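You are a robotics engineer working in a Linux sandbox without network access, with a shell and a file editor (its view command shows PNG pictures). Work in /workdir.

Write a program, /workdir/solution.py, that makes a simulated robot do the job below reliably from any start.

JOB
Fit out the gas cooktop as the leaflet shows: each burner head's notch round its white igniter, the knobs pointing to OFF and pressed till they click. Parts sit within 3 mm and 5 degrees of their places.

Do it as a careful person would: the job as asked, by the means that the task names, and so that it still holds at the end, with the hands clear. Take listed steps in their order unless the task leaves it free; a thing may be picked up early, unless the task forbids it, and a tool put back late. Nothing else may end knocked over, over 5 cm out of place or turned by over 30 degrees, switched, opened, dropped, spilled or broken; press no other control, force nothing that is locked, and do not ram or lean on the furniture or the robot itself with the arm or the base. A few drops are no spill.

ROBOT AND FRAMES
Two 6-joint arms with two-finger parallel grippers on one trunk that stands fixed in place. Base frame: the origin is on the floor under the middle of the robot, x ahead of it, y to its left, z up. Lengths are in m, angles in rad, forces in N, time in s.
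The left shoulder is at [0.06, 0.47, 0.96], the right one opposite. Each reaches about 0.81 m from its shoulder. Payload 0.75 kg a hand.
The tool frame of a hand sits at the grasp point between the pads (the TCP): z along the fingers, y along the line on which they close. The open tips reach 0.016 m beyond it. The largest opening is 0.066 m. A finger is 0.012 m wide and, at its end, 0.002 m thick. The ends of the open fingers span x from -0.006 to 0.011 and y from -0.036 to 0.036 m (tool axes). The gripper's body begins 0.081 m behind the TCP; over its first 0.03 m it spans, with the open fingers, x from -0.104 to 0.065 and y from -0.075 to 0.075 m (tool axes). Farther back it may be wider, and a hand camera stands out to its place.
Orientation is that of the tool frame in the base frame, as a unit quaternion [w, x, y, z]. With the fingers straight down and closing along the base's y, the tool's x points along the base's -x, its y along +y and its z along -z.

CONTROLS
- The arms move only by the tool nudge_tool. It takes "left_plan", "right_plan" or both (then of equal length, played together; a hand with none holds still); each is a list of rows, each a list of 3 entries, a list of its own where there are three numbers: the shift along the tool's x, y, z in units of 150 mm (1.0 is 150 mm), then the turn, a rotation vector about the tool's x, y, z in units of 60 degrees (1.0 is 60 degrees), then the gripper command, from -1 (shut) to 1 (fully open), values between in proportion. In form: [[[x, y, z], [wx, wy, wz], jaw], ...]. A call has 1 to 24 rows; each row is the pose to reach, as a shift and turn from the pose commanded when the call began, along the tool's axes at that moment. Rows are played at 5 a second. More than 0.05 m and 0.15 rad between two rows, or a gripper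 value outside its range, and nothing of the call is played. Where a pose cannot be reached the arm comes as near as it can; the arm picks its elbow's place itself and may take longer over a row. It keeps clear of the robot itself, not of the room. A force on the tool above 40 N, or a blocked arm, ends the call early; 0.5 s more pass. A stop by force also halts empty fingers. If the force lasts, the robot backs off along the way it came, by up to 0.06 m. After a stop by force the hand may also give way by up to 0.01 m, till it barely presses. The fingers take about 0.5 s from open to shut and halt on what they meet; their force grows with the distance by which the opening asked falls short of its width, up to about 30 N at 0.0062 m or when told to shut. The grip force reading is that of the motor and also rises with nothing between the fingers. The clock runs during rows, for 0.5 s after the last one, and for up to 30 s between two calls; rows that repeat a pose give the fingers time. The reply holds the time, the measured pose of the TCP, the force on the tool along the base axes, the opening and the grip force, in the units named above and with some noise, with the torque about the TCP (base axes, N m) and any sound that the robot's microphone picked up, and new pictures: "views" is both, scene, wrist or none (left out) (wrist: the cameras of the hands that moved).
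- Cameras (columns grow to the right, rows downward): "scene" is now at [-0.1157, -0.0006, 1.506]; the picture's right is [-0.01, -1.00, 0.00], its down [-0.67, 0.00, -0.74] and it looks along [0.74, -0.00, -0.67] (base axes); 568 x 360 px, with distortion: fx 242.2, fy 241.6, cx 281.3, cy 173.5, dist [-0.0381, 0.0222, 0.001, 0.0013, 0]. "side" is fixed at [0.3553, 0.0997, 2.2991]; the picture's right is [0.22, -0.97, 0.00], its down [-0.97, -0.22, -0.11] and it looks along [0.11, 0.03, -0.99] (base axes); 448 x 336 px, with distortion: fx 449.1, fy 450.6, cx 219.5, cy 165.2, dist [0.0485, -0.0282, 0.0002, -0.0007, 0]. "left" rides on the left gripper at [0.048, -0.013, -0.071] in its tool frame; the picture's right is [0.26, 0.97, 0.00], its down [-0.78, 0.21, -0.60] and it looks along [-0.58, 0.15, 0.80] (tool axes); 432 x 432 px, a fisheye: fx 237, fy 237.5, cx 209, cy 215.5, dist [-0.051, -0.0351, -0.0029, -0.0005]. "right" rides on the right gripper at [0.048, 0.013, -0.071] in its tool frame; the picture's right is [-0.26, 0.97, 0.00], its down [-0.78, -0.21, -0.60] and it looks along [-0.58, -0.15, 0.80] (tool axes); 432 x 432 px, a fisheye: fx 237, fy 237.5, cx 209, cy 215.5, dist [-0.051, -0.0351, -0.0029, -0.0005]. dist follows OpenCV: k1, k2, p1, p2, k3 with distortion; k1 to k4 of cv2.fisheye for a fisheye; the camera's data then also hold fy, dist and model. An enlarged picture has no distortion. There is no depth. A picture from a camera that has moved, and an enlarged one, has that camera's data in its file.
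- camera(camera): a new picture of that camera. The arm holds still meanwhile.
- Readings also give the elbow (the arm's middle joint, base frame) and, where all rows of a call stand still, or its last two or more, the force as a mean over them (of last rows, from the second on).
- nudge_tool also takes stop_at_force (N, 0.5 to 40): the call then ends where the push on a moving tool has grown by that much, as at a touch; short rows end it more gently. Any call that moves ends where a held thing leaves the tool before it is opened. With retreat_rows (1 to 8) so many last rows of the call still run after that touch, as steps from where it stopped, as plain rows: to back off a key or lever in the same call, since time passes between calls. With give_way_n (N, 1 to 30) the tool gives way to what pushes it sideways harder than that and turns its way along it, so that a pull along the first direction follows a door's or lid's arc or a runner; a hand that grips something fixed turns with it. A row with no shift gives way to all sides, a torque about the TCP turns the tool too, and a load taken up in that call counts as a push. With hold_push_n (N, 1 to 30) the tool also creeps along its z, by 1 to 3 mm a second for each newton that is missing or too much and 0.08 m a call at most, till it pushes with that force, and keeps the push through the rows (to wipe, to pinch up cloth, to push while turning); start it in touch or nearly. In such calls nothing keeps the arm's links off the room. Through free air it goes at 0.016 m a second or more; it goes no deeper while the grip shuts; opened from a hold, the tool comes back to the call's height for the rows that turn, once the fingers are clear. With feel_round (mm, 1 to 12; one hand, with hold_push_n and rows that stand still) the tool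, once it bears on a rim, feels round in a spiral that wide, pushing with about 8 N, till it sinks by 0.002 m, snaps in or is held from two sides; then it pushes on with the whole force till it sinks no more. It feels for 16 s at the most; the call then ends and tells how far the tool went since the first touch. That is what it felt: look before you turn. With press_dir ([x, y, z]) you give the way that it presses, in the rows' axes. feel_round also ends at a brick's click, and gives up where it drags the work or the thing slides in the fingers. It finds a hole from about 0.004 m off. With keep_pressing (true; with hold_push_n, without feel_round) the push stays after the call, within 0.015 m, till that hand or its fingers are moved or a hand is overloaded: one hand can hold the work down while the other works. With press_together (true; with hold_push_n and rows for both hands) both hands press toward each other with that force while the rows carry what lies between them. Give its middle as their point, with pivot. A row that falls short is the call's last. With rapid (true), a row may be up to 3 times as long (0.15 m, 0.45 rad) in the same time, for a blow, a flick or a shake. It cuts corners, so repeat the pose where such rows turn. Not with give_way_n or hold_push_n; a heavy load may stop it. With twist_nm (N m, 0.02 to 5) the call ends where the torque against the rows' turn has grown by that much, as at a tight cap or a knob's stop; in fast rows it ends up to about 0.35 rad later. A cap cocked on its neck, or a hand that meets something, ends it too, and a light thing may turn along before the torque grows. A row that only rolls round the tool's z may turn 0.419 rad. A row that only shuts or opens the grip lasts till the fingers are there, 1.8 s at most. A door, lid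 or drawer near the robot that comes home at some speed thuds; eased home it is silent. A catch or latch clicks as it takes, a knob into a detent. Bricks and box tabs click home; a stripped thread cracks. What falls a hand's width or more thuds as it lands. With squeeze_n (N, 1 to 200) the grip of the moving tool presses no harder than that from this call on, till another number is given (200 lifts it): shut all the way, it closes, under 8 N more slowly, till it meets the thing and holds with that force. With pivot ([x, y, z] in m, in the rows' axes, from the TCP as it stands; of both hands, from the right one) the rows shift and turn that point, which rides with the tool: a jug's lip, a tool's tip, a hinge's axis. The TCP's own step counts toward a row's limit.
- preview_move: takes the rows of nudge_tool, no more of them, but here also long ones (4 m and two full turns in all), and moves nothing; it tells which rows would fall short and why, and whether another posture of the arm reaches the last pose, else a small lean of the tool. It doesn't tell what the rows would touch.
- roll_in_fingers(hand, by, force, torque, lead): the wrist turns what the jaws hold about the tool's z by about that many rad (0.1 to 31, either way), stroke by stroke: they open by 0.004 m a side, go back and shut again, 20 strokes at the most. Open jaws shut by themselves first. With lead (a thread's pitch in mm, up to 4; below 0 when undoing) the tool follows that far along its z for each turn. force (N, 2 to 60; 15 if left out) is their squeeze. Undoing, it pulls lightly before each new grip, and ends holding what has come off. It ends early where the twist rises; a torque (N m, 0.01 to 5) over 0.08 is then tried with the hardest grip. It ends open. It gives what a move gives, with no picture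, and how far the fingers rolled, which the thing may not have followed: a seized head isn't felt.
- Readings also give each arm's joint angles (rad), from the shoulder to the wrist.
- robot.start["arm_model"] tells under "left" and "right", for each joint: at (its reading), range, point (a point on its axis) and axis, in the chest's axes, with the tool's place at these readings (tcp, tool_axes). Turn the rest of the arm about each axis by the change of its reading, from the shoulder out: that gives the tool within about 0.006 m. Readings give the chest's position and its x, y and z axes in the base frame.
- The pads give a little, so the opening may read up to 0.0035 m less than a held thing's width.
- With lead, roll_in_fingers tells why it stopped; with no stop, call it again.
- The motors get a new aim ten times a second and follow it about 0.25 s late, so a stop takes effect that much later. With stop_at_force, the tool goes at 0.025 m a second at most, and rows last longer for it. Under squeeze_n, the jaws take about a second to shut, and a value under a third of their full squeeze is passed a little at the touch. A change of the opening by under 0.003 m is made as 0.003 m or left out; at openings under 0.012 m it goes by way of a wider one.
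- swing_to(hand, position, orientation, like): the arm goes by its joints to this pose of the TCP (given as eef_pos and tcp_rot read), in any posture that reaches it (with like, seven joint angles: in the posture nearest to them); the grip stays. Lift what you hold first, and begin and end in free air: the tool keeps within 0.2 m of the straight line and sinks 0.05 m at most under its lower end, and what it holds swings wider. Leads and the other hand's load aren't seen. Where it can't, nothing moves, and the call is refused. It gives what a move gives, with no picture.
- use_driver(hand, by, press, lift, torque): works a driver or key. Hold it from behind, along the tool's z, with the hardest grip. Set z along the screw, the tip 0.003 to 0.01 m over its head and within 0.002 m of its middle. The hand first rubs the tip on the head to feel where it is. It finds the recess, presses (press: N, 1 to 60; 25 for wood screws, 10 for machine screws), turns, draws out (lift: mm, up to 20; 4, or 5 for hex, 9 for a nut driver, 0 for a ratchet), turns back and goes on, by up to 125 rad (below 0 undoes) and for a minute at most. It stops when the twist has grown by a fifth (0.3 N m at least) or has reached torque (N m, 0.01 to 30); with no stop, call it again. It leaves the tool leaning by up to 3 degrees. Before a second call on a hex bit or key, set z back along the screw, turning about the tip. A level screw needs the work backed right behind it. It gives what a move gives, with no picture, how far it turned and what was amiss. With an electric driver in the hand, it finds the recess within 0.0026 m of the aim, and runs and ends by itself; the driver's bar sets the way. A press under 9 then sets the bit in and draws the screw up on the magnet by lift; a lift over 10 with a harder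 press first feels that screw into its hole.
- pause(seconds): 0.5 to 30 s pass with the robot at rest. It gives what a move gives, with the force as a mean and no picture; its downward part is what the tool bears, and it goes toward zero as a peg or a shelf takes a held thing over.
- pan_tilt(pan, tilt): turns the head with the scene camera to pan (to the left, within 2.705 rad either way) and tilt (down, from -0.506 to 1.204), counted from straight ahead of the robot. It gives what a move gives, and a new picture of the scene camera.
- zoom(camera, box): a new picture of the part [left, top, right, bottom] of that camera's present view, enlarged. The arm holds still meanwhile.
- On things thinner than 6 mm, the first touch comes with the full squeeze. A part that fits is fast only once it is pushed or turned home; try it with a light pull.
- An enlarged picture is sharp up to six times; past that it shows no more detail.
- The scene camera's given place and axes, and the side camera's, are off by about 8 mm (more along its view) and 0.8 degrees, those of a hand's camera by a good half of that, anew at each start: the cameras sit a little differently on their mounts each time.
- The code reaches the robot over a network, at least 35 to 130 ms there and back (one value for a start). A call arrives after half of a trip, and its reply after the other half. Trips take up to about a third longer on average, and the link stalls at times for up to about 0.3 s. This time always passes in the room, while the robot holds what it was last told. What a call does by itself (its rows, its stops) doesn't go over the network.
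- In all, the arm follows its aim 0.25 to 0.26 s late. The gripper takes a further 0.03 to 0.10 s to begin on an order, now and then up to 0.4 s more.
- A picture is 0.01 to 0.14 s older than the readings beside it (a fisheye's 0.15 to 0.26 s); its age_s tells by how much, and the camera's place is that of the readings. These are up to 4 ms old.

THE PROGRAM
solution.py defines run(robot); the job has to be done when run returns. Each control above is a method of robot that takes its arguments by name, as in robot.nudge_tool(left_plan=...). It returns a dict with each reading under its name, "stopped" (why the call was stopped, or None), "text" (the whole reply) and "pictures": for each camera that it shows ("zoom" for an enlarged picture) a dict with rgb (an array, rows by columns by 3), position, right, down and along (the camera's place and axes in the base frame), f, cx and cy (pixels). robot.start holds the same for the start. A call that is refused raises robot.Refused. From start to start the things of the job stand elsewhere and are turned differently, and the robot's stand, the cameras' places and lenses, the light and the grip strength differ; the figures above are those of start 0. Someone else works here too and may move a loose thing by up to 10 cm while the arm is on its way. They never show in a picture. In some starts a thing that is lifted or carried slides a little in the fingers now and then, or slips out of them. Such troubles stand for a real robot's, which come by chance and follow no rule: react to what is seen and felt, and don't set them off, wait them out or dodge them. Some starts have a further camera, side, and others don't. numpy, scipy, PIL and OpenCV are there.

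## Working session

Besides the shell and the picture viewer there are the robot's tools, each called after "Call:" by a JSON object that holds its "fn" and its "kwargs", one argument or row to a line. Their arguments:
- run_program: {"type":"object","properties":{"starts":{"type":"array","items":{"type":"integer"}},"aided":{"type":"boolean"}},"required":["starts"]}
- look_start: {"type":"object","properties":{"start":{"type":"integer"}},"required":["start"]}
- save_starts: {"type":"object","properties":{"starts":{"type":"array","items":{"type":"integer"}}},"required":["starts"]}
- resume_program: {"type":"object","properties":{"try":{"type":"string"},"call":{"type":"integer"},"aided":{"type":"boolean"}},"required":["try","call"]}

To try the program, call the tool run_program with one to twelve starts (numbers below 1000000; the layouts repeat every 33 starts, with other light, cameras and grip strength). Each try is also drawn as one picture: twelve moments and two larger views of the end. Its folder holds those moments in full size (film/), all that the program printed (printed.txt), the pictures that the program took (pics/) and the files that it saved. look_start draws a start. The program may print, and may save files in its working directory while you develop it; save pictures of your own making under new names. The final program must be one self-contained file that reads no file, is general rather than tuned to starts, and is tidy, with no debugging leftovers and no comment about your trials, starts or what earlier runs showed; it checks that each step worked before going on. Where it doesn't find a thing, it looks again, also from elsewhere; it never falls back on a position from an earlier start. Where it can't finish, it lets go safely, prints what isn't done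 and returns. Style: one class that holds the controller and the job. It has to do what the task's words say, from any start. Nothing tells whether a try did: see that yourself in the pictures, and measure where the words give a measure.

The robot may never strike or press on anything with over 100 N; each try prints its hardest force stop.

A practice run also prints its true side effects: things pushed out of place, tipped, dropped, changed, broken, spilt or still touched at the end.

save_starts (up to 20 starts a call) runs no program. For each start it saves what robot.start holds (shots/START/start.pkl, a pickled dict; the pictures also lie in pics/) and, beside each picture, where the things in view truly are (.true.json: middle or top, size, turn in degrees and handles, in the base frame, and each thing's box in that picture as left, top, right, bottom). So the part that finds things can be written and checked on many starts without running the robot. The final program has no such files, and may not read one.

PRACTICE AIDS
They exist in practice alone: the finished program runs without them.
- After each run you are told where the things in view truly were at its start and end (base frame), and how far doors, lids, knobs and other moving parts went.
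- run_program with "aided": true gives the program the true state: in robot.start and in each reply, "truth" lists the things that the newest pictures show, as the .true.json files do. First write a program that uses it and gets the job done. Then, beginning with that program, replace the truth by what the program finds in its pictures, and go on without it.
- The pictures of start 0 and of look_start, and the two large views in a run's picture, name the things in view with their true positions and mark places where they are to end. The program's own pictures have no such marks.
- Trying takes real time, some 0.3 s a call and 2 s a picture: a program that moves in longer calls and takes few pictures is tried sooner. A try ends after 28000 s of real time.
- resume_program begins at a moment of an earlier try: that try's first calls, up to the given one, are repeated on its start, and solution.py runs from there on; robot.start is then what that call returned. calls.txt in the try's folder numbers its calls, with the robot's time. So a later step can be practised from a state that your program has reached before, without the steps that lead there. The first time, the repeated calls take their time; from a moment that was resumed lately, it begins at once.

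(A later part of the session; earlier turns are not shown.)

View /workdir/pics/m.png

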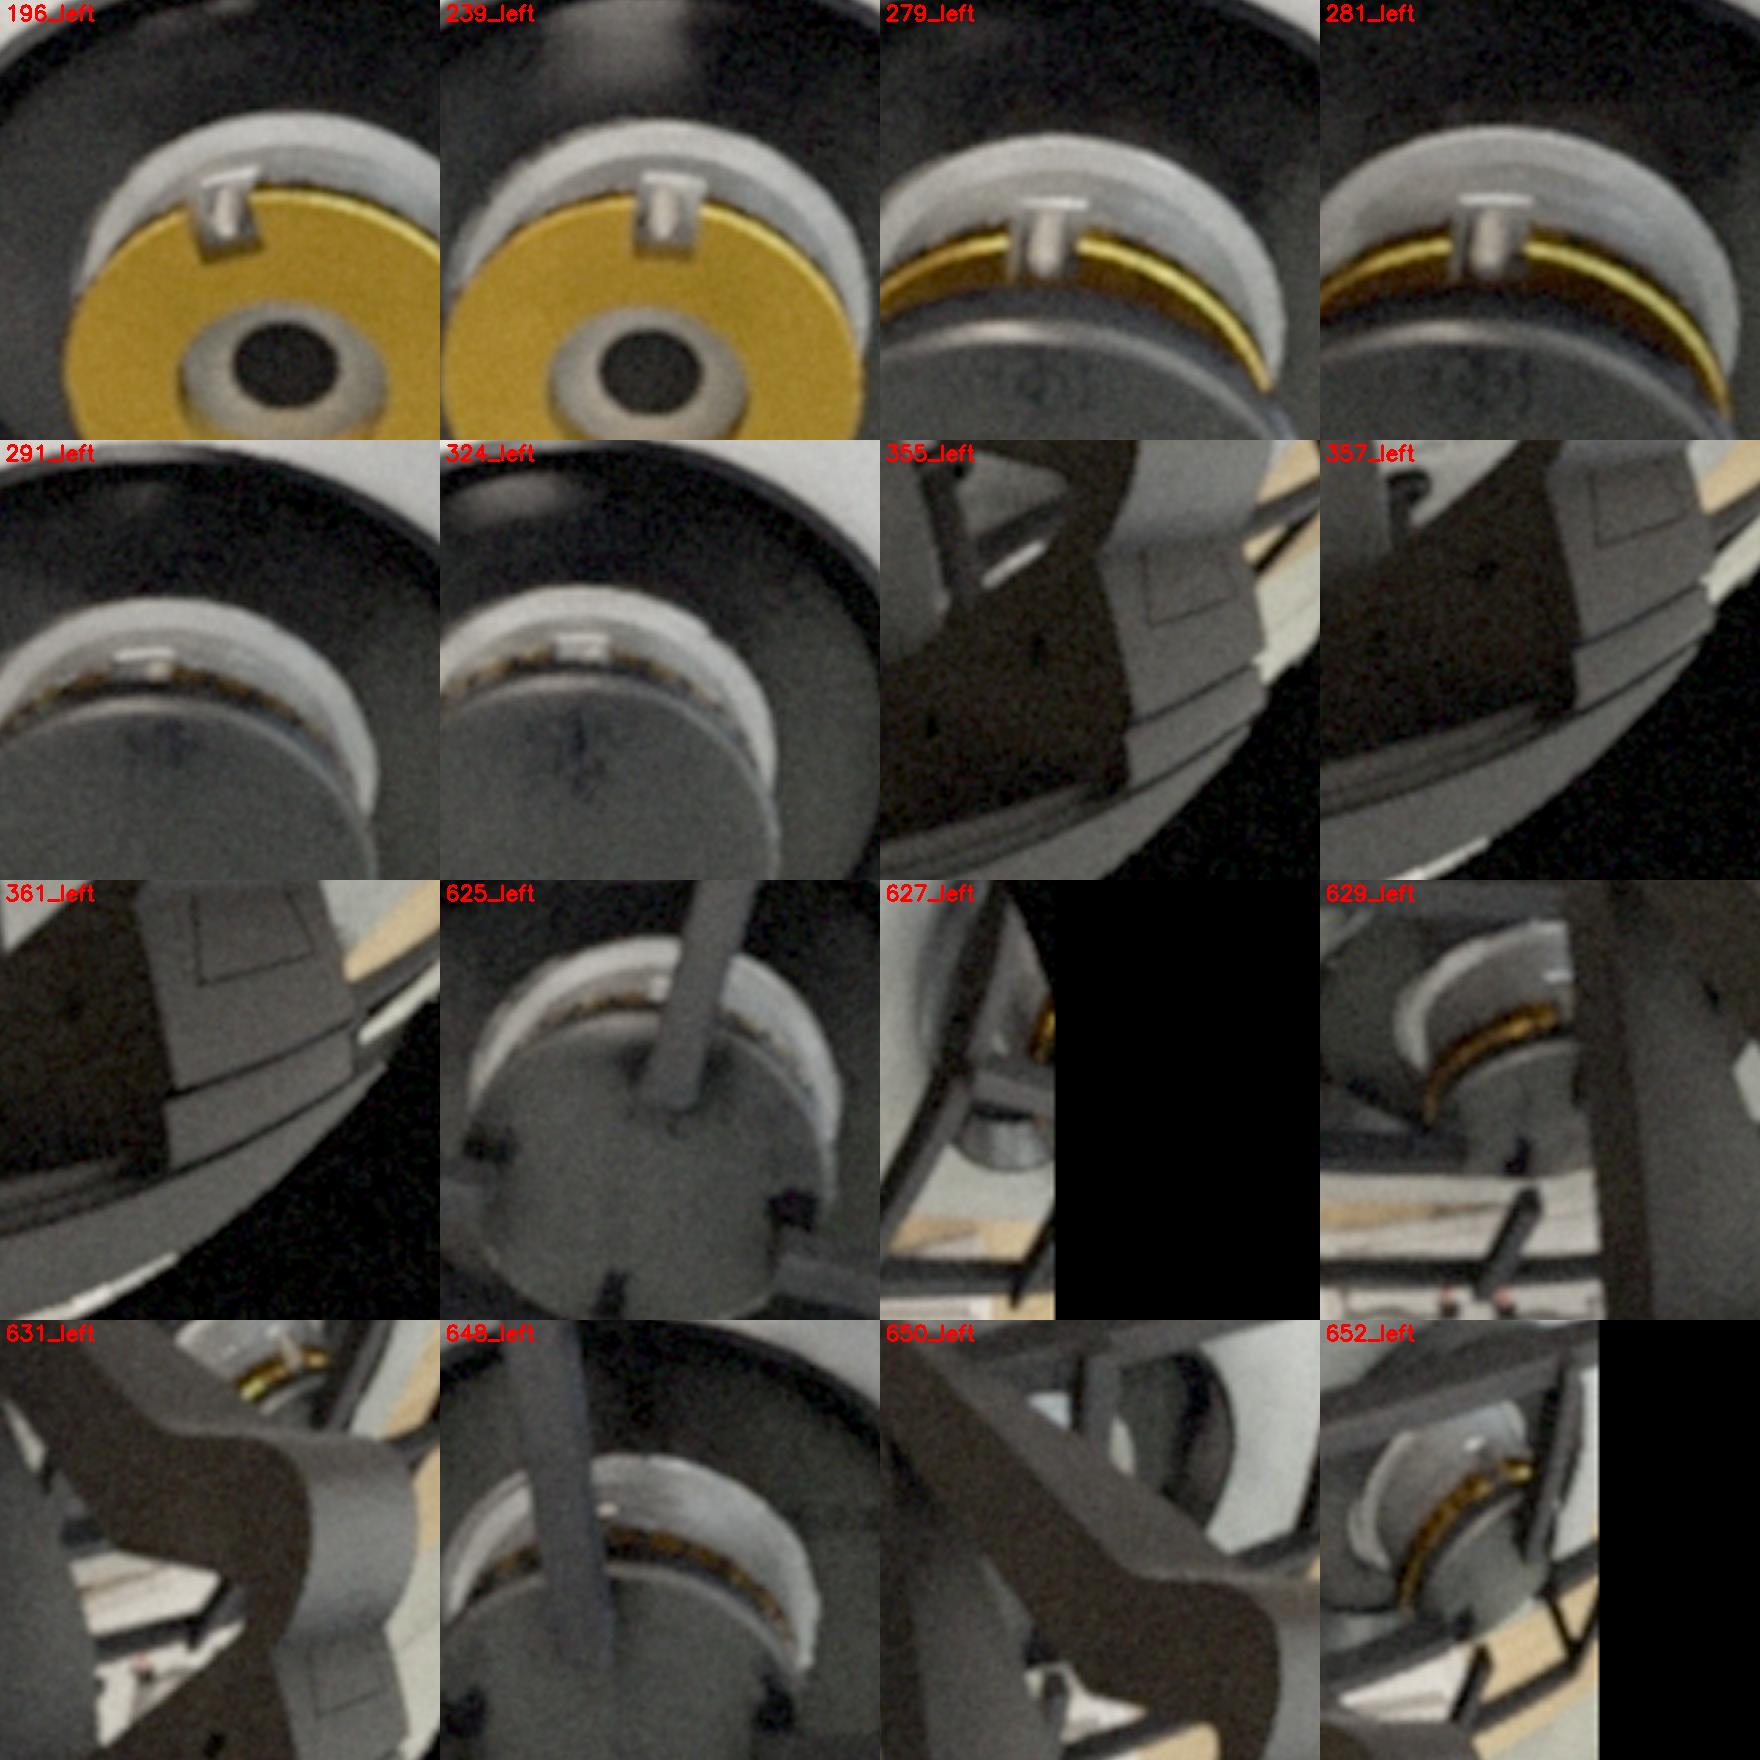

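```bash
cd /workdir; grep -n "brass" src/*.py; grep -n "disc_holds" src/*.py; ls runs | tail -12
```

```text
src/b_vision.py:93:    view.brass, view.grey = view.blue < -0.5, view.blue > -0.28
src/b_vision.py:214:    return (sample(view.brass if shape.brass else view.grey, pixels) | (sample(view.valid, pixels) == 0)).mean(-1)
src/c_parts.py:50:                   brass=False, weight=0.0, slack=0.003, reach=1.0, blur=0.002)
src/c_parts.py:90:                      mark=np.vstack([line(a, b, 6) for a, b in zip(notch, notch[1:])]), period=2 * np.pi, brass=True,
src/e_see.py:69:        view.brass, view.grey = view.blue < -0.12, (view.blue > 0.14) | (light < np.median(sample(light, table)) - 0.5)
src/h_job.py:14:        stem = max(stems) if part.shape is GRATE else min(stems) if part.shape.brass else 0.0
src/c_parts.py:62:def disc_holds(lowest, avoid=()):
src/c_parts.py:89:    return part_shape(size + ' burner head', solids, edges, circle(19, 24, count=12), disc_holds(12.5, [0]),
src/c_parts.py:98:    return part_shape(size + ' burner cap', solids, edges, circle(radius - 6, 12, count=12), disc_holds(4.5),
src/c_parts.py:121:    return part_shape('bezel', [tube(11.5, 23.45, 0.2, 7.6)], edges, circle(17, 8, count=12), disc_holds(1.2),
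src/c_parts.py:130:                      disc_holds(9, [0]), mark=mark, period=2 * np.pi, width=0.035, opening=0.052, squeeze=200,
src/c_parts.py:148:STEM_HANDLE = handle_shape(disc_holds(9), 0.006, 0.026)
src/c_parts.py:149:BURNER_HANDLE = handle_shape(disc_holds(6), 0.049, MAX_OPENING)
051_start500
052_start500
053_start251649
053_start29329
053_start311294
053_start332993
053_start403213
053_start636517
053_start670899
053_start695839
053_start938251
053_start975665
```

```bash
cd /workdir; sed -n 1,400p src/b_vision.py | head -150; cat /tmp/m53.py; cat dev/off.py | head -60
```

```text
# ---------------------------------------------------------------- shapes
# A solid is an upright tube or box. An edge sample is a point, a tangent and the way it shows: always, or only
# where it is the outline, of something black or of something glossy.

CREASE, BLACK, GLOSSY = 0, 1, 2


def tube(inner, outer, low, high, x=0.0, y=0.0):
    return np.r_[0, np.array([x, y, inner, outer, low, high]) * MM]


def box(half_x, half_y, low, high, x=0.0, y=0.0):
    return np.r_[1, np.array([x, y, half_x, half_y, low, high]) * MM]


def circle(radius, z, x=0.0, y=0.0, count=48, shows=CREASE):
    a = (np.arange(count) + 0.5) * 2 * np.pi / count
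    points = np.c_[x + radius * np.cos(a), y + radius * np.sin(a), np.full(count, z)] * MM
    return np.c_[points, -np.sin(a), np.cos(a), np.zeros(count), np.full(count, shows)]


def line(start, end, count, shows=CREASE):
    start, end = np.array(start) * MM, np.array(end) * MM
    points = start + (end - start) * (np.arange(count)[:, None] + 0.5) / count
    return np.c_[points, np.tile(np.r_[(end - start) / norm(end - start), shows], (count, 1))]


def black_edges(solid, count):
    """Rims of a black tube, or the long edges of a black box."""
    x, y, a, b, low, high = solid[1:] / MM
    if not solid[0]:
        return np.vstack([circle(r, z, x, y, count, shows=BLACK) for r in (a, b) if r for z in (low, high)])
    along, across = (np.array([a, 0, 0]), np.array([0, b, 0]))[::1 if a > b else -1]
    middles = [np.array([x, y, z]) + side * across for side in (-1, 1) for z in (low, high)]
    return np.vstack([line(m - along, m + along, count, BLACK) for m in middles])


def flanks(radius, low, high, x=0.0, y=0.0, count=24, shows=BLACK):
    """Upright lines all round a cylinder, of which a view keeps those on its outline."""
    feet = circle(radius, low, x, y, count)[:, :3] / MM
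    return np.vstack([line(foot, foot + [0, 0, high - low], 4, shows) for foot in feet])


def first_hit(solids, origin, rays):
    """Multiple of each ray at which it first meets one of the solids."""
    rays = np.where(np.abs(rays) < 1e-9, 1e-9, rays)
    square = rays[:, 0] ** 2 + rays[:, 1] ** 2

    def slab(axis, low, high):
        a, b = (low - origin[axis]) / rays[:, axis], (high - origin[axis]) / rays[:, axis]
        return np.minimum(a, b), np.maximum(a, b)

    def cylinder(x, y, radius):
        middle = ((x - origin[0]) * rays[:, 0] + (y - origin[1]) * rays[:, 1]) / square
        half = middle ** 2 - ((origin[0] - x) ** 2 + (origin[1] - y) ** 2 - radius ** 2) / square
        root = np.sqrt(np.maximum(half, 0))
        return np.where(half > 0, middle - root, np.inf), np.where(half > 0, middle + root, -np.inf)

    nearest = np.full(len(rays), np.inf)
    for is_box, x, y, a, b, low, high in solids:
        enter, leave = slab(2, low, high)
        for lo, hi in [slab(0, x - a, x + a), slab(1, y - b, y + b)] if is_box else [cylinder(x, y, b)]:
            enter, leave = np.maximum(enter, lo), np.minimum(leave, hi)
        if a and not is_box:
            lo, hi = cylinder(x, y, a)
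            enter = np.where((enter > lo) & (enter < hi), hi, enter)
        nearest = np.where((enter < leave) & (enter > 0), np.minimum(nearest, enter), nearest)
    return nearest


# ---------------------------------------------------------------- pictures

SEEN = 0.42  # share of a part's edges that has to be found for it to count as there


def camera_pose(picture):
    u, _, v = np.linalg.svd(np.array([picture['right'], picture['down'], picture['along']]).T)
    T = shift(*picture['position'])
    T[:3, :3] = u @ v
    return T


def make_view(picture, pose):
    rgb = np.asarray(picture['rgb'], np.float32)
    view = Record(pose=pose, focal=np.array([picture['f'], picture.get('fy', picture['f'])]),
                  centre=np.array([picture['cx'], picture['cy']]),
                  fisheye=list(picture['dist']) if picture.get('model') == 'fisheye' else None,
                  image=cv2.GaussianBlur(rgb, (0, 0), 0.6), valid=np.zeros(rgb.shape[:2], np.uint8))
    view.log = np.log(cv2.GaussianBlur(rgb, (0, 0), 0.9) + 25)
    view.blue = view.log[..., 2] - view.log[..., :2].mean(2)
    view.brass, view.grey = view.blue < -0.5, view.blue > -0.28
    view.valid[4:-4, 4:-4] = 1
    if view.fisheye:
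        rows, columns = np.indices(view.valid.shape)
        view.valid[np.hypot(columns - view.centre[0], rows - view.centre[1]) > 0.92 * view.focal[0]] = 0
    return view


def project(view, points):
    X = (points - view.pose[:3, 3]) @ view.pose[:3, :3]
    if not view.fisheye:
        return X[..., :2] / np.maximum(X[..., 2:], 1e-3) * view.focal + view.centre
    radius = np.maximum(norm(X[..., :2], axis=-1, keepdims=True), 1e-9)
    angle = np.arctan2(radius, X[..., 2:])
    bent = angle * np.polyval(np.r_[view.fisheye[::-1], 1], np.minimum(angle, 1.2) ** 2)
    return X[..., :2] / radius * bent * view.focal + view.centre


def sample(image, pixels):
    """Nearest pixels of an image; places outside it take its border."""
    columns = np.clip(pixels[..., 0] + 0.5, 0, image.shape[1] - 1).astype(np.int32)
    rows = np.clip(pixels[..., 1] + 0.5, 0, image.shape[0] - 1).astype(np.int32)
    return image[rows, columns]


def image_normals(view, points, tangents):
    pixels = project(view, points)
    along = project(view, points + 1e-4 * tangents) - pixels
    return pixels, along[:, ::-1] * [-1, 1] / np.maximum(norm(along, axis=1, keepdims=True), 1e-9)


def visible_edges(view, shape, T, others=(), edges=None):
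    """Edge samples of a shape at pose T that the view can show, each with the sign of the brightness step
    along its normal (0 if unknown). Others are pairs of solids and pose that may stand in the way."""
    edges = shape.edges if edges is None else edges
    points, tangents = apply(T, edges[:, :3]), edges[:, 3:6] @ T[:3, :3].T
    pixels, normals = image_normals(view, points, tangents)
    keep = sample(view.valid, pixels) > 0
    edges, points, tangents, pixels, normals = (a[keep] for a in (edges, points, tangents, pixels, normals))
    eye = view.pose[:3, 3]
    side = np.cross(points - eye, tangents)
    side /= np.maximum(norm(side, axis=1, keepdims=True), 1e-12)
    gain = ((project(view, points + 1e-4 * side) - pixels) * normals).sum(1, keepdims=True) / 1e-4
    side /= np.where(np.abs(gain) < 1e-6, 1e-6, gain)

    def hits(solids, pose, offsets):
        rays = np.vstack([points - eye + k * side for k in offsets]) @ pose[:3, :3]
        return first_hit(solids, (eye - pose[:3, 3]) @ pose[:3, :3], rays).reshape(len(offsets), -1)

    keep = hits(shape.solids, T, (-0.2, 0.2)).max(0) > 0.995
    for solids, pose in others:
        keep &= hits(solids, pose, (-2.0, 2.0)).min(0) > 0.985
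    far_back, back, front, far_front = hits(shape.outlined, T, (-1.5, -0.1, 0.1, 1.5)) < 3
    keep &= (edges[:, 6] == CREASE) | ((back != front) & (back == far_back) & (front == far_front))
    return np.c_[edges[:, :6], np.where(edges[:, 6] == BLACK, np.where(back, 1, -1), 0)][keep]


def find_steps(view, pixels, normals, signs, reach):
exec(open('/workdir/dev/off.py').read())
def load(r,n):
    p=json.load(open(f'/workdir/runs/053_start{r}/pics/{n}.json')); p['rgb']=np.array(I.open(f'/workdir/runs/053_start{r}/pics/{n}.png').convert('RGB')); return p
p=load(29329,'196_left'); v=make_view(p,camera_pose(p))
for a in range(0,360,45):
    x,y=int(224+37*np.cos(a*DEG)),int(103+27*np.sin(a*DEG)); print(p['rgb'][y,x],'%.2f'%v.blue[y,x],end='; ')
print()
ims=[]; names=[os.path.basename(f)[:-4] for f in sorted(glob.glob('/workdir/runs/053_start311294/pics/*left.png'))]
print(names[-45:])
for n in ['196_left','239_left','279_left','281_left','291_left','324_left']+[n for n in names if 336<int(n[:3])<365][-3:]+names[-7:]:
    p=load(311294,n)
    c=CooktopFitter.__new__(CooktopFitter); c.hob=flat(.601,.137,.786,-12.3*DEG) if n not in names[-4:] else flat(.641,.116,.786,-2*DEG); c.held=None
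    c.parts=[Record(shape=shape, place=flat(x*MM,y*MM,z*MM,yaw*DEG),last=None,fitted=True) for shape,(x,y,z,yaw) in STEPS[:4]]
    for q in c.parts: q.pose=q.place
    v=make_view(p,camera_pose(p)); v.rgb=p['rgb']; part=c.parts[2]
    if n in('196_left','239_left'):
        f=c.spot_hob(v); c.hob=f.pose; f=track(v,lambda T:c.hob_edges(v,T),f.pose,f.pose,[.004]*3+[.02]*3); c.hob=f.pose
        G=c.hob@part.place; g=c.locate_part(v,part,G,0.009,True); print(n,'%.2f'%f.support,fmt(untwist(inv(G)@g.pose)),'%.2f'%g.support)
    im=crop(v,project(v,apply(c.hob@part.place,np.array([[.026,0,.02]]))[0]),55,4); cv2.putText(im,n,(5,20),0,.7,(255,0,0),2); ims.append(im)
show(ims,4)
import sys,glob,json,time,pickle,os,PIL.Image as I
src=''.join(open(f).read() for f in sorted(glob.glob('/workdir/src/*.py')))
exec(src)
np.set_printoptions(precision=2, suppress=True, linewidth=200)
SHAPES={s.name:s for s,_ in STEPS}
def fmt(v): return '[%s | %s]'%(' '.join('%.1f'%x for x in v[:3]*1e3),' '.join('%.1f'%x for x in v[3:]/DEG))
def mk(d):
    if d.get("hob") is None: d=dict(d,leaflet=None)
    c=CooktopFitter.__new__(CooktopFitter); vars(c).update(d); c.parts=[Record(**{'last':None,**p,'shape':SHAPES[p['shape']]}) for p in d['parts']]; vars(c).setdefault('decoys',[])
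    c.leaflet=d['leaflet'] if 'leaflet' in d else flat(*c.hob[:3,3],0)
    c.held=d['held'] and Record(**dict(d['held'],part=c.parts[d['held']['part']])); return c
def loadview(path):
    hand,pic,d=pickle.load(open(path,'rb')); c=mk(d); v=c.hand_view(hand,pic); v.rgb=np.array(pic['rgb'],np.uint8); v.hand=hand; v.truth=d['reading'].get('truth'); return c,v
def show(ims,cols,name='m'):
    h=max(i.shape[0] for i in ims); w=max(i.shape[1] for i in ims); W=np.zeros((h*((len(ims)+cols-1)//cols),w*cols,3),np.uint8)
    for k,i in enumerate(ims): W[k//cols*h:k//cols*h+i.shape[0],k%cols*w:k%cols*w+i.shape[1]]=i if i.ndim==3 else i[...,None]
    I.fromarray(W).save(f'/workdir/pics/{name}.png')
def crop(v,centre,half,k,layers=(),gamma=0.7):
    x0,y0=int(centre[0]-half),int(centre[1]-half)
    im=cv2.warpAffine(v.rgb,np.array([[k,0,-x0*k],[0,k,-y0*k]],float),(int(2*half*k),)*2,flags=cv2.INTER_CUBIC)
    im=(255*(im/255.)**gamma).astype(np.uint8)
    for P,col in layers:
        for u in (project(v,P)-[x0,y0])*k: cv2.circle(im,(int(u[0]*16),int(u[1]*16)),14,col,-1,cv2.LINE_AA,4)
    return im
```

```bash
cd /workdir; sed -n 205,260p src/b_vision.py; sed -n 45,100p src/c_parts.py; grep -n "colour_share" src/*.py; grep -n "def locate_part" -A42 src/e_see.py; grep -n "def lower" -A40 src/g_handle.py
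```

```text
        step = sample(view.log, b) - sample(view.log, a)
        contrast = np.where(edges[:, 6] == 0, norm(step, axis=2), step.sum(2) * edges[:, 6] / np.sqrt(3))
        scores.append((np.clip(contrast / enough, -1, 1) * sample(view.valid, a)).mean(1))
    return np.concatenate(scores)


def colour_share(view, shape, poses):
    """Share of a shape's face that does not show in a wrong colour, for each pose."""
    pixels = project(view, apply(poses, shape.face))
    return (sample(view.brass if shape.brass else view.grey, pixels) | (sample(view.valid, pixels) == 0)).mean(-1)


def best_turn(view, shape, T):
    """T turned so that the shape's mark lies on the picture's."""
    if shape.mark is None:
        return T
    poses = T @ turn('z', np.arange(0, 360, 3) * DEG)
    mark = np.c_[shape.mark[:, :6], np.zeros(len(shape.mark))]
    return poses[np.argmax(sweep(view, mark, poses, 0.0015, 2.0))]
    the shoulder that place may be."""
    shape = Record(name=name, kind=name.split()[-1], solids=solids, outlined=solids, face=face[:, :3], mark=None,
                   radius=max(np.hypot(s[1], s[2]) + s[4] for s in solids), height=max(s[6] for s in solids),
                   holds=np.array([h[0] for h in holds]), effort=np.array([h[1] for h in holds]),
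                   sole=underside(solids, 4), bottom=underside(solids, 0), pegs=np.zeros((1, 3)), period=0.0,
                   brass=False, weight=0.0, slack=0.003, reach=1.0, blur=0.002)
    vars(shape).update(more)
    shape.plain = np.vstack(edges)
    shape.edges = shape.plain if shape.mark is None else np.vstack([shape.plain, shape.mark])
    return shape


def pinch(point, orientation):
    """Tool pose that has the point between the pads, 5 mm from the tips."""
    return shift(*np.array(point) * MM) @ orientation @ shift(-0.003, 0, -0.011)


def disc_holds(lowest, avoid=()):
    """Holds across the diameter, with the tips no lower than that, each with a cost."""
    holds = []
    for azimuth in np.arange(0, 360, 15):
        if any(abs(wrap(azimuth + 90 - angle, 180)) < 25 for angle in avoid):
            continue
        for lean in np.array([-18, -9, 0, 9, 17, 24, 30, 35, 40, 45, 49]) * DEG:
            z = lowest + 5 * (np.cos(lean) + abs(np.sin(lean)))
            holds.append((pinch((0, 0, z), aim(azimuth * DEG, lean)), 6 * lean ** 2 + 3 * max(0, -lean)))
    return holds


def ring_shape():
    solids = [tube(34.7, 56, 1.3, 3), tube(56.5, 59, 4, 8), tube(59, 61.5, 8, 12.6), tube(61.2, 64.2, 12.6, 14.2)]
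    edges = [circle(64.2, z, count=64, shows=GLOSSY) for z in (12.6, 14.2)] + [circle(61.2, 14.2), circle(55.7, 3)]
    edges += [circle(34.7, z, shows=GLOSSY) for z in (1.3, 3)]
    holds = [(turn('z', azimuth * DEG) @ pinch((-60.3, 0, 10), aim(0, 27 * DEG, roll * DEG)), 0.0)
             for azimuth in np.arange(0, 360, 15) for roll in (-90, 90)]
    return part_shape('drip ring', solids, edges, circle(46, 3.5, count=12), holds, width=0.003, opening=0.022,
                      squeeze=30, depth=0.005, clear=0.028, reach=0.745)


def head_shape(size, radius):
    solids = [tube(14.4, radius, 17.3, 23.6), tube(0, radius, 10, 17.3), tube(0, 11, 0, 10)]
    edges = [circle(radius, 23.6), circle(14.4, 24), circle(14.4, 17.3), circle(7.8, 17.3, count=32),
             circle(radius, 17), circle(radius, 10, shows=GLOSSY)]
    notch = [(radius - 0.5, 4.1, 24), (radius - 8.2, 4.1, 24), (radius - 8.2, -4.1, 24), (radius - 0.5, -4.1, 24)]
    return part_shape(size + ' burner head', solids, edges, circle(19, 24, count=12), disc_holds(12.5, [0]),
                      mark=np.vstack([line(a, b, 6) for a, b in zip(notch, notch[1:])]), period=2 * np.pi, brass=True,
                      pegs=np.array([(0, 0, 0), (radius - 5, 0, 10)]) * MM, width=2 * radius * MM,
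                      opening=MAX_OPENING, squeeze=20, depth=0.0096, slack=0.0058, clear=0.013, reach=0.71)


def cap_shape(size, radius):
    solids = [tube(0, radius, 5.8, 12.6), tube(0, 13.5, 0, 5.8)]
    edges = [circle(radius, 5.8, count=64, shows=GLOSSY), circle(radius, 12.6, count=64)]
    return part_shape(size + ' burner cap', solids, edges, circle(radius - 6, 12, count=12), disc_holds(4.5),
                      width=2 * radius * MM, opening=MAX_OPENING, squeeze=14, depth=0.006, slack=0.0048,
                      clear=0.007, height=0.014, blur=0.025)
src/b_vision.py:211:def colour_share(view, shape, poses):
src/e_see.py:124:        poses = poses[colour_share(view, shape, poses) > 0.65]
src/e_see.py:336:            fit.support *= colour_share(view, shape, fit.pose) > 0.5
323:    def locate_part(self, view, part, expected, wide, askew=False):
324-        """Fit of a part that rests within so far of the expected pose; askew, it may also be propped up there."""
325-        shape = part.shape
326-        others = [(solids, T) for solids, T in self.obstacles(part) if norm(T[:2, 3] - expected[:2, 3]) < 0.3]
327-        level, free = [0.01, 0.01, 0.001, 0.004, 0.004, 0.1], [0.01, 0.01, 0.003, 0.1, 0.1, 0.1]
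328-
329-        def fit_from(start, spread):
330-            T = start
331-            if shape.mark is not None:
332-                T = track(view, lambda T: visible_edges(view, shape, T, others, shape.plain), T, T, spread, (5, 3)).pose
333-                T = best_turn(view, shape, T)
334-            fit = track(view, lambda T: visible_edges(view, shape, T, others), T,
335-                        start @ turn('z', yaw_of(inv(start) @ T)), spread, (5, 4, 3, 2, 2, 2), blur=shape.blur)
336-            fit.support *= colour_share(view, shape, fit.pose) > 0.5
337-            return fit
338-
339-        def lowest(T):
340-            return T[2, 3] - shape.radius * np.sin(tilt_of(T))
341-
342-        near = grid(span(wide, 0.0015), span(wide, 0.0015), span(6, 1.5) * DEG if shape is GRATE else [0.0])
343-        poses = expected @ flat(near[:, 0], near[:, 1], 0, near[:, 2])
344-        best = poses[np.argmax(sweep(view, visible_edges(view, shape, expected, others, shape.plain), poses, 0.002))]
345-        fits = [fit_from(expected, level), fit_from(best, level)]
346-        enough = max(fit.support for fit in fits) + 0.03 + 3 * shape.blur
347-        if askew:
348-            around = turn('z', np.arange(6) * np.pi / 3)
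349-            propped = around @ shift(-0.002, 0, 0.003) @ turn('y', -0.003 / shape.radius) @ inv(around)
350-            for start in (expected, best, best @ shift(z=shape.depth), *expected @ propped):
351-                fit = fit_from(start, free)
352-                if fit.support > enough and (self.held or lowest(fit.pose) > lowest(expected) - 0.004):
353-                    fits.append(fit)
354-        return max(fits, key=lambda fit: fit.support)
355-
356-    def look_down(self, point, distance):
357-        """Points the nearer hand at a point, from at least so far; tells which hand that is."""
358-        hand = min(HANDS, key=lambda hand: distance_of(hand, point))
359-        leans, backs = grid(np.arange(0, 55, 5) * DEG, distance + np.arange(0, 0.1, 0.02)).T
360-        poses = within_reach(hand, shift(*point) @ aim(azimuth_of(hand, point), leans) @ shift(z=-backs))
361-        close = self.clearance(self.height_map(0.012), poses, np.vstack(hand_points(MAX_OPENING))) < 0.02
362-        costs = close + backs + 0.01 * leans - np.minimum(joint_room(inverse(hand, poses)), 0.1)
363-        self.park(HANDS[hand == 'left'])
364-        self.travel(hand, poses[np.argmin(costs)], MAX_OPENING)
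365-        return hand
124:    def lower(self, target, beyond):
125-        """Takes the held part straight down, so far past the height of the target pose."""
126-        return self.glide(self.held.hand, np.array([0, 0, target[2, 3] - self.load_pose()[2, 3] - beyond]), 0.004)
127-
128-    def let_go(self):
129-        hand, part = self.held.hand, self.held.part
130-        self.relax(hand)
131-        self.held, part.pose = None, self.load_pose()
132-        self.release(hand, part.shape.opening)
133-
134-    def can_bring(self, target):
135-        """Whether the arm can put the part into that pose as it now sits in the fingers."""
136-        tool = target @ inv(self.held.grip)
137-        return joint_room(inverse(self.held.hand, tool)) > -0.06 and tool[2, 2] < -np.cos(60 * DEG)
138-
139-    def lay_down(self, target):
140-        """If the part has swung by more than the arm can make up for, it is set on its low edge and rolled level."""
141-        hand, part, first = self.held.hand, self.held.part, target
142-        level = inv(part.shape.holds[self.held.index])
143-        if not self.can_bring(target):
144-            swung = target @ inv(level) @ self.held.grip
145-            feet = apply(swung, part.shape.bottom)
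146-            low = feet[:, 2] < feet[:, 2].min() + 0.002
147-            first = shift(*(apply(target, part.shape.bottom) - feet)[low].mean(0)) @ swung
148-        self.carry(shift(z=0.025) @ first)
149-        if first is target:
150-            self.hover(target, 0.012, 0.002)
151-        self.lower(first, 0.001)
152-        if first is not target:
153-            self.glide(hand, gap(target @ inv(level), self.tool(hand))[:3])
154-            self.held.grip = level
155-        self.let_go()
156-        part.pose = target
157-
158-    def get_rid(self):
159-        """Lays the held part on a free spot nearby, or else on whatever is under it."""
160-        hand, part = self.held.hand, self.held.part
161-        if self.locate_held(self.hand_view(hand)).support < SEEN:
162-            self.held.grip = self.hanging_grip()
163-        self.rise(hand, 0.03)
164-        maps, part.pose = self.maps_without(part), self.load_pose()
```

```bash
cd /workdir; cat src/h_job.py; tail -30 runs/053_start29329/printed.txt; ls runs/053_start29329/pics | grep png | tail -30
```

```text
    # ------------------------------------------------------------ sliding the cooktop

    def slid(self, point, way):
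        """The cooktop's pose after a point of it has been drawn or pushed along a way; off centre, it turns too."""
        lever = np.cross(point - self.hob[:3, 3], way)[2] / norm(way) / 0.175
        share = 1 / (1 + lever ** 2)
        return nudged(self.hob, np.r_[share * way, 0, 0, share * norm(way) * lever / 0.175])

    def shortfall(self, part, hob):
        """By how much the cooktop stands too far off for a part. A stem has to be within reach before the heads
        cover the burners, and both have to be before the grates go on."""
        own, *stems = [distance_of('left', (hob @ other.place)[:3, 3]) for other in [part] + self.parts[-2:]]
        stem = max(stems) if part.shape is GRATE else min(stems) if part.shape.brass else 0.0
        return max(own, stem + 0.01) - part.shape.reach

    def plan_tow(self, part):
        """Where to take hold of the cooktop and which way to draw it: by the farthest stem within easy reach,
        else by the small burner while that is bare, else by the nearer stem at full stretch."""
        far, near = sorted(self.hob @ shift(*np.transpose(STEMS) * MM), key=lambda T: -distance_of('left', T[:3, 3]))
        burner = self.hob @ shift(*np.array(BURNERS['small']) * MM)
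        for place, handle, most, reach in ((far, STEM_HANDLE, 0.11, 0.705), (near, STEM_HANDLE, 0.045, 0.705),
                                           (burner, BURNER_HANDLE, 0.07, 0.705 * (not self.parts[3].fitted)),
                                           (near, STEM_HANDLE, 0.045, 0.74)):
            point = place[:3, 3]
            for way in np.outer(np.arange(0.012, most, 0.003), toward_shoulder('left', point)):
                if self.shortfall(part, self.slid(point, way)) < -0.006 - max(0, part.shape.reach - 0.71):
                    break
            costs = self.rate('left', handle, np.array([place, shift(*way) @ place]), self.maps_without(None)).sum(0)
            if distance_of('left', point) < reach and np.isfinite(costs.min()):
                return point, way, handle, inv(self.hob) @ place @ handle.holds[np.argmin(costs)]
        raise RuntimeError('the cooktop is out of reach')

    def tow(self, part):
        """Draws the cooktop near enough for a part, after setting aside what lies in its way."""
        hand, (point, way, handle, hold) = 'left', self.plan_tow(part)
        swept = [(COOKTOP.solids, self.slid(point, share * way)) for share in (0.5, 1)]
        for other in self.parts:
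            if other.pose is not None and not other.fitted and other.shape.radius < 0.05:
                if self.clearance(self.height_map(0.002, other, False, swept), other.pose, other.shape.sole) < -0.035:
                    move = self.plan(other, swept)
                    if np.isfinite(move.cost):
                        return self.carry_out(move)
        if not self.surveyed:
            return self.start_over()
        self.park('right')
        self.travel(hand, within_reach(hand, shift(z=0.045) @ self.hob @ hold), handle.opening)
        self.locate_hob(self.hand_view(hand))
        self.reviewed = False
        self.settle(hand, self.hob @ hold, finger_tips(handle.opening), 0.0015, 0.025)
        self.shut_on(hand, 'cooktop', handle.width, 200)
        self.glide(hand, way * (1 + 0.005 / norm(way)), 0.003)
        self.relax(hand)
        return self.start_over()

    def is_displaced(self):
        off = gap(self.hob, self.hob_home)
        return norm(off[:2]) > 0.042 and off[0] < -0.01

    def push_back(self):
        """Pushes the cooktop by its near edge toward where it stood; near a corner, where it gives more easily."""
        hand, rim, pushes = 'left', COOKTOP.edges[:, :3], []
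        azimuths = wrap(yaw_of(self.hob), np.pi) + np.arange(-40, 11, 10) * DEG
        for side, azimuth, lean, length in grid(span(0.21, 0.035), azimuths, np.array([12, 20, 32]) * DEG,
                                                np.arange(0.02, 0.14, 0.01)):
            point = (self.hob @ shift(-0.135 * np.sign(self.hob[0, 0]), side, -0.024))[:3, 3]
            direction = turn('z', azimuth)[:3, 0]
            start = shift(*point - 0.025 * direction) @ aim(azimuth, lean) @ shift(z=-0.016)
            after = self.slid(point, length * direction)
            off, beyond = gap(after, self.hob_home), (apply(after, rim).max(0) - apply(self.hob_home, rim).max(0))[0]
            central = abs(np.cross(point - self.hob[:3, 3], direction)[2]) < 0.14
            room = joint_room(inverse(hand, np.array([start, shift(*(length + 0.027) * direction) @ start]))).min()
            cost = norm(off[:2]) + 0.08 * abs(off[5]) + 3 * max(0, beyond + 0.005) + central - min(room, 0)
            cost += 0.02 * abs(azimuth - azimuth_of(hand, point)) + 0.02 * abs(lean - 20 * DEG)
            pushes.append((cost, start, direction, length))
        _, start, direction, length = min(pushes, key=lambda push: push[0])
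        self.pushes, self.reviewed = self.pushes + 1, False
        self.park('right')
        self.travel(hand, shift(z=0.08) @ start, 0.0)
        self.glide(hand, np.array([0, 0, -0.08]), 0.01)
        self.glide(hand, (length + 0.027) * direction, 0.003)
        self.glide(hand, -0.03 * direction)
        self.start_over()

    # ------------------------------------------------------------ the job

    def still_holding(self):
        hand, width = self.held.hand, self.held.part.shape.width
        self.set_jaw(hand, 0.0)
        return self.opening(hand) > 0.5 * width

    def withdraw(self, hand):
        if not self.parked[hand]:
            if self.tool(hand)[2, 3] < TABLE + 0.2:
                self.set_jaw(hand, min(self.opening(hand) + 0.016, MAX_OPENING), squeeze_n=200)
                self.rise(hand, 0.06)
            try:
                self.swing_home(hand)
            except self.robot.Refused:
                self.park(hand)

    def let_go_of_all(self):
        """Puts down what is still in the fingers and takes both arms out of the way."""
        if self.held:
            hand, part, last = self.held.hand, self.held.part, self.load_pose()
            self.withdraw(HANDS[hand == 'left'])
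            if self.still_holding():
                self.get_rid()
            else:
                self.held, part.pose, part.last = None, None, last
        for hand in HANDS:
            self.withdraw(hand)

    def start_over(self):
        self.let_go_of_all()
        self.survey()
        self.surveyed = True

    def advance(self):
        """Makes the next move; tells whether there was one to make."""
        part = self.next_part()
        if self.hob_home is None:
            self.calibrate()
        elif part is None and (self.reviewed or self.pushes) and self.pushes < 5 and self.is_displaced():
            self.push_back()
        elif part is not None and part.pose is None:
            self.look_for(part)
        elif not self.reviewed:
            self.review()
        elif part is None:
            return False
        elif not self.held and self.shortfall(part, self.hob) > 0:
            self.tow(part)
        else:
            self.carry_out(self.plan(part))
        return True

    def work(self):
        """Makes move after move, with a fresh look at everything after each setback; then clears the hands."""
        setbacks, unsure = [], True
        for _ in range(MAX_MOVES):
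            try:
                if unsure:
                    self.start_over()
                unsure = False
                if not self.advance():
                    break
            except self.troubles as trouble:
                print('Setback:', trouble)
                setbacks.append((str(trouble), sum(part.fitted for part in self.parts)))
                unsure = True
                if len(setbacks) == MAX_SETBACKS or setbacks.count(setbacks[-1]) == 4:
                    break
        for _ in range(3):
            try:
                self.let_go_of_all()
                break
            except self.troubles as trouble:
                print('Setback:', trouble)
        left_over = [part.shape.name for part in self.parts if not part.fitted]
        print('Not fitted: ' + ', '.join(left_over) if left_over else 'The cooktop is fitted out.')


def run(robot):
    CooktopFitter(robot).work()
Setback: the small burner head is not where it was
Setback: the small burner head is not where it was
Setback: the small burner head is not where it was
Setback: the small burner head is not to be seen
Setback: the small burner head is not to be seen
Setback: the small burner head is not to be seen
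Setback: the small burner head is not to be seen
Not fitted: small burner head, large burner cap, small burner cap, grate, grate, bezel, bezel, knob, knob
277_left.png
280_left.png
282_left.png
286_right.png
290_zoom.png
291_zoom.png
292_zoom.png
293_zoom.png
296_left.png
298_left.png
300_left.png
302_left.png
305_right.png
310_left.png
312_left.png
314_left.png
318_right.png
323_zoom.png
324_zoom.png
325_zoom.png
326_zoom.png
328_left.png
330_left.png
332_left.png
334_left.png
338_right.png
342_left.png
344_left.png
346_left.png
351_right.png
```

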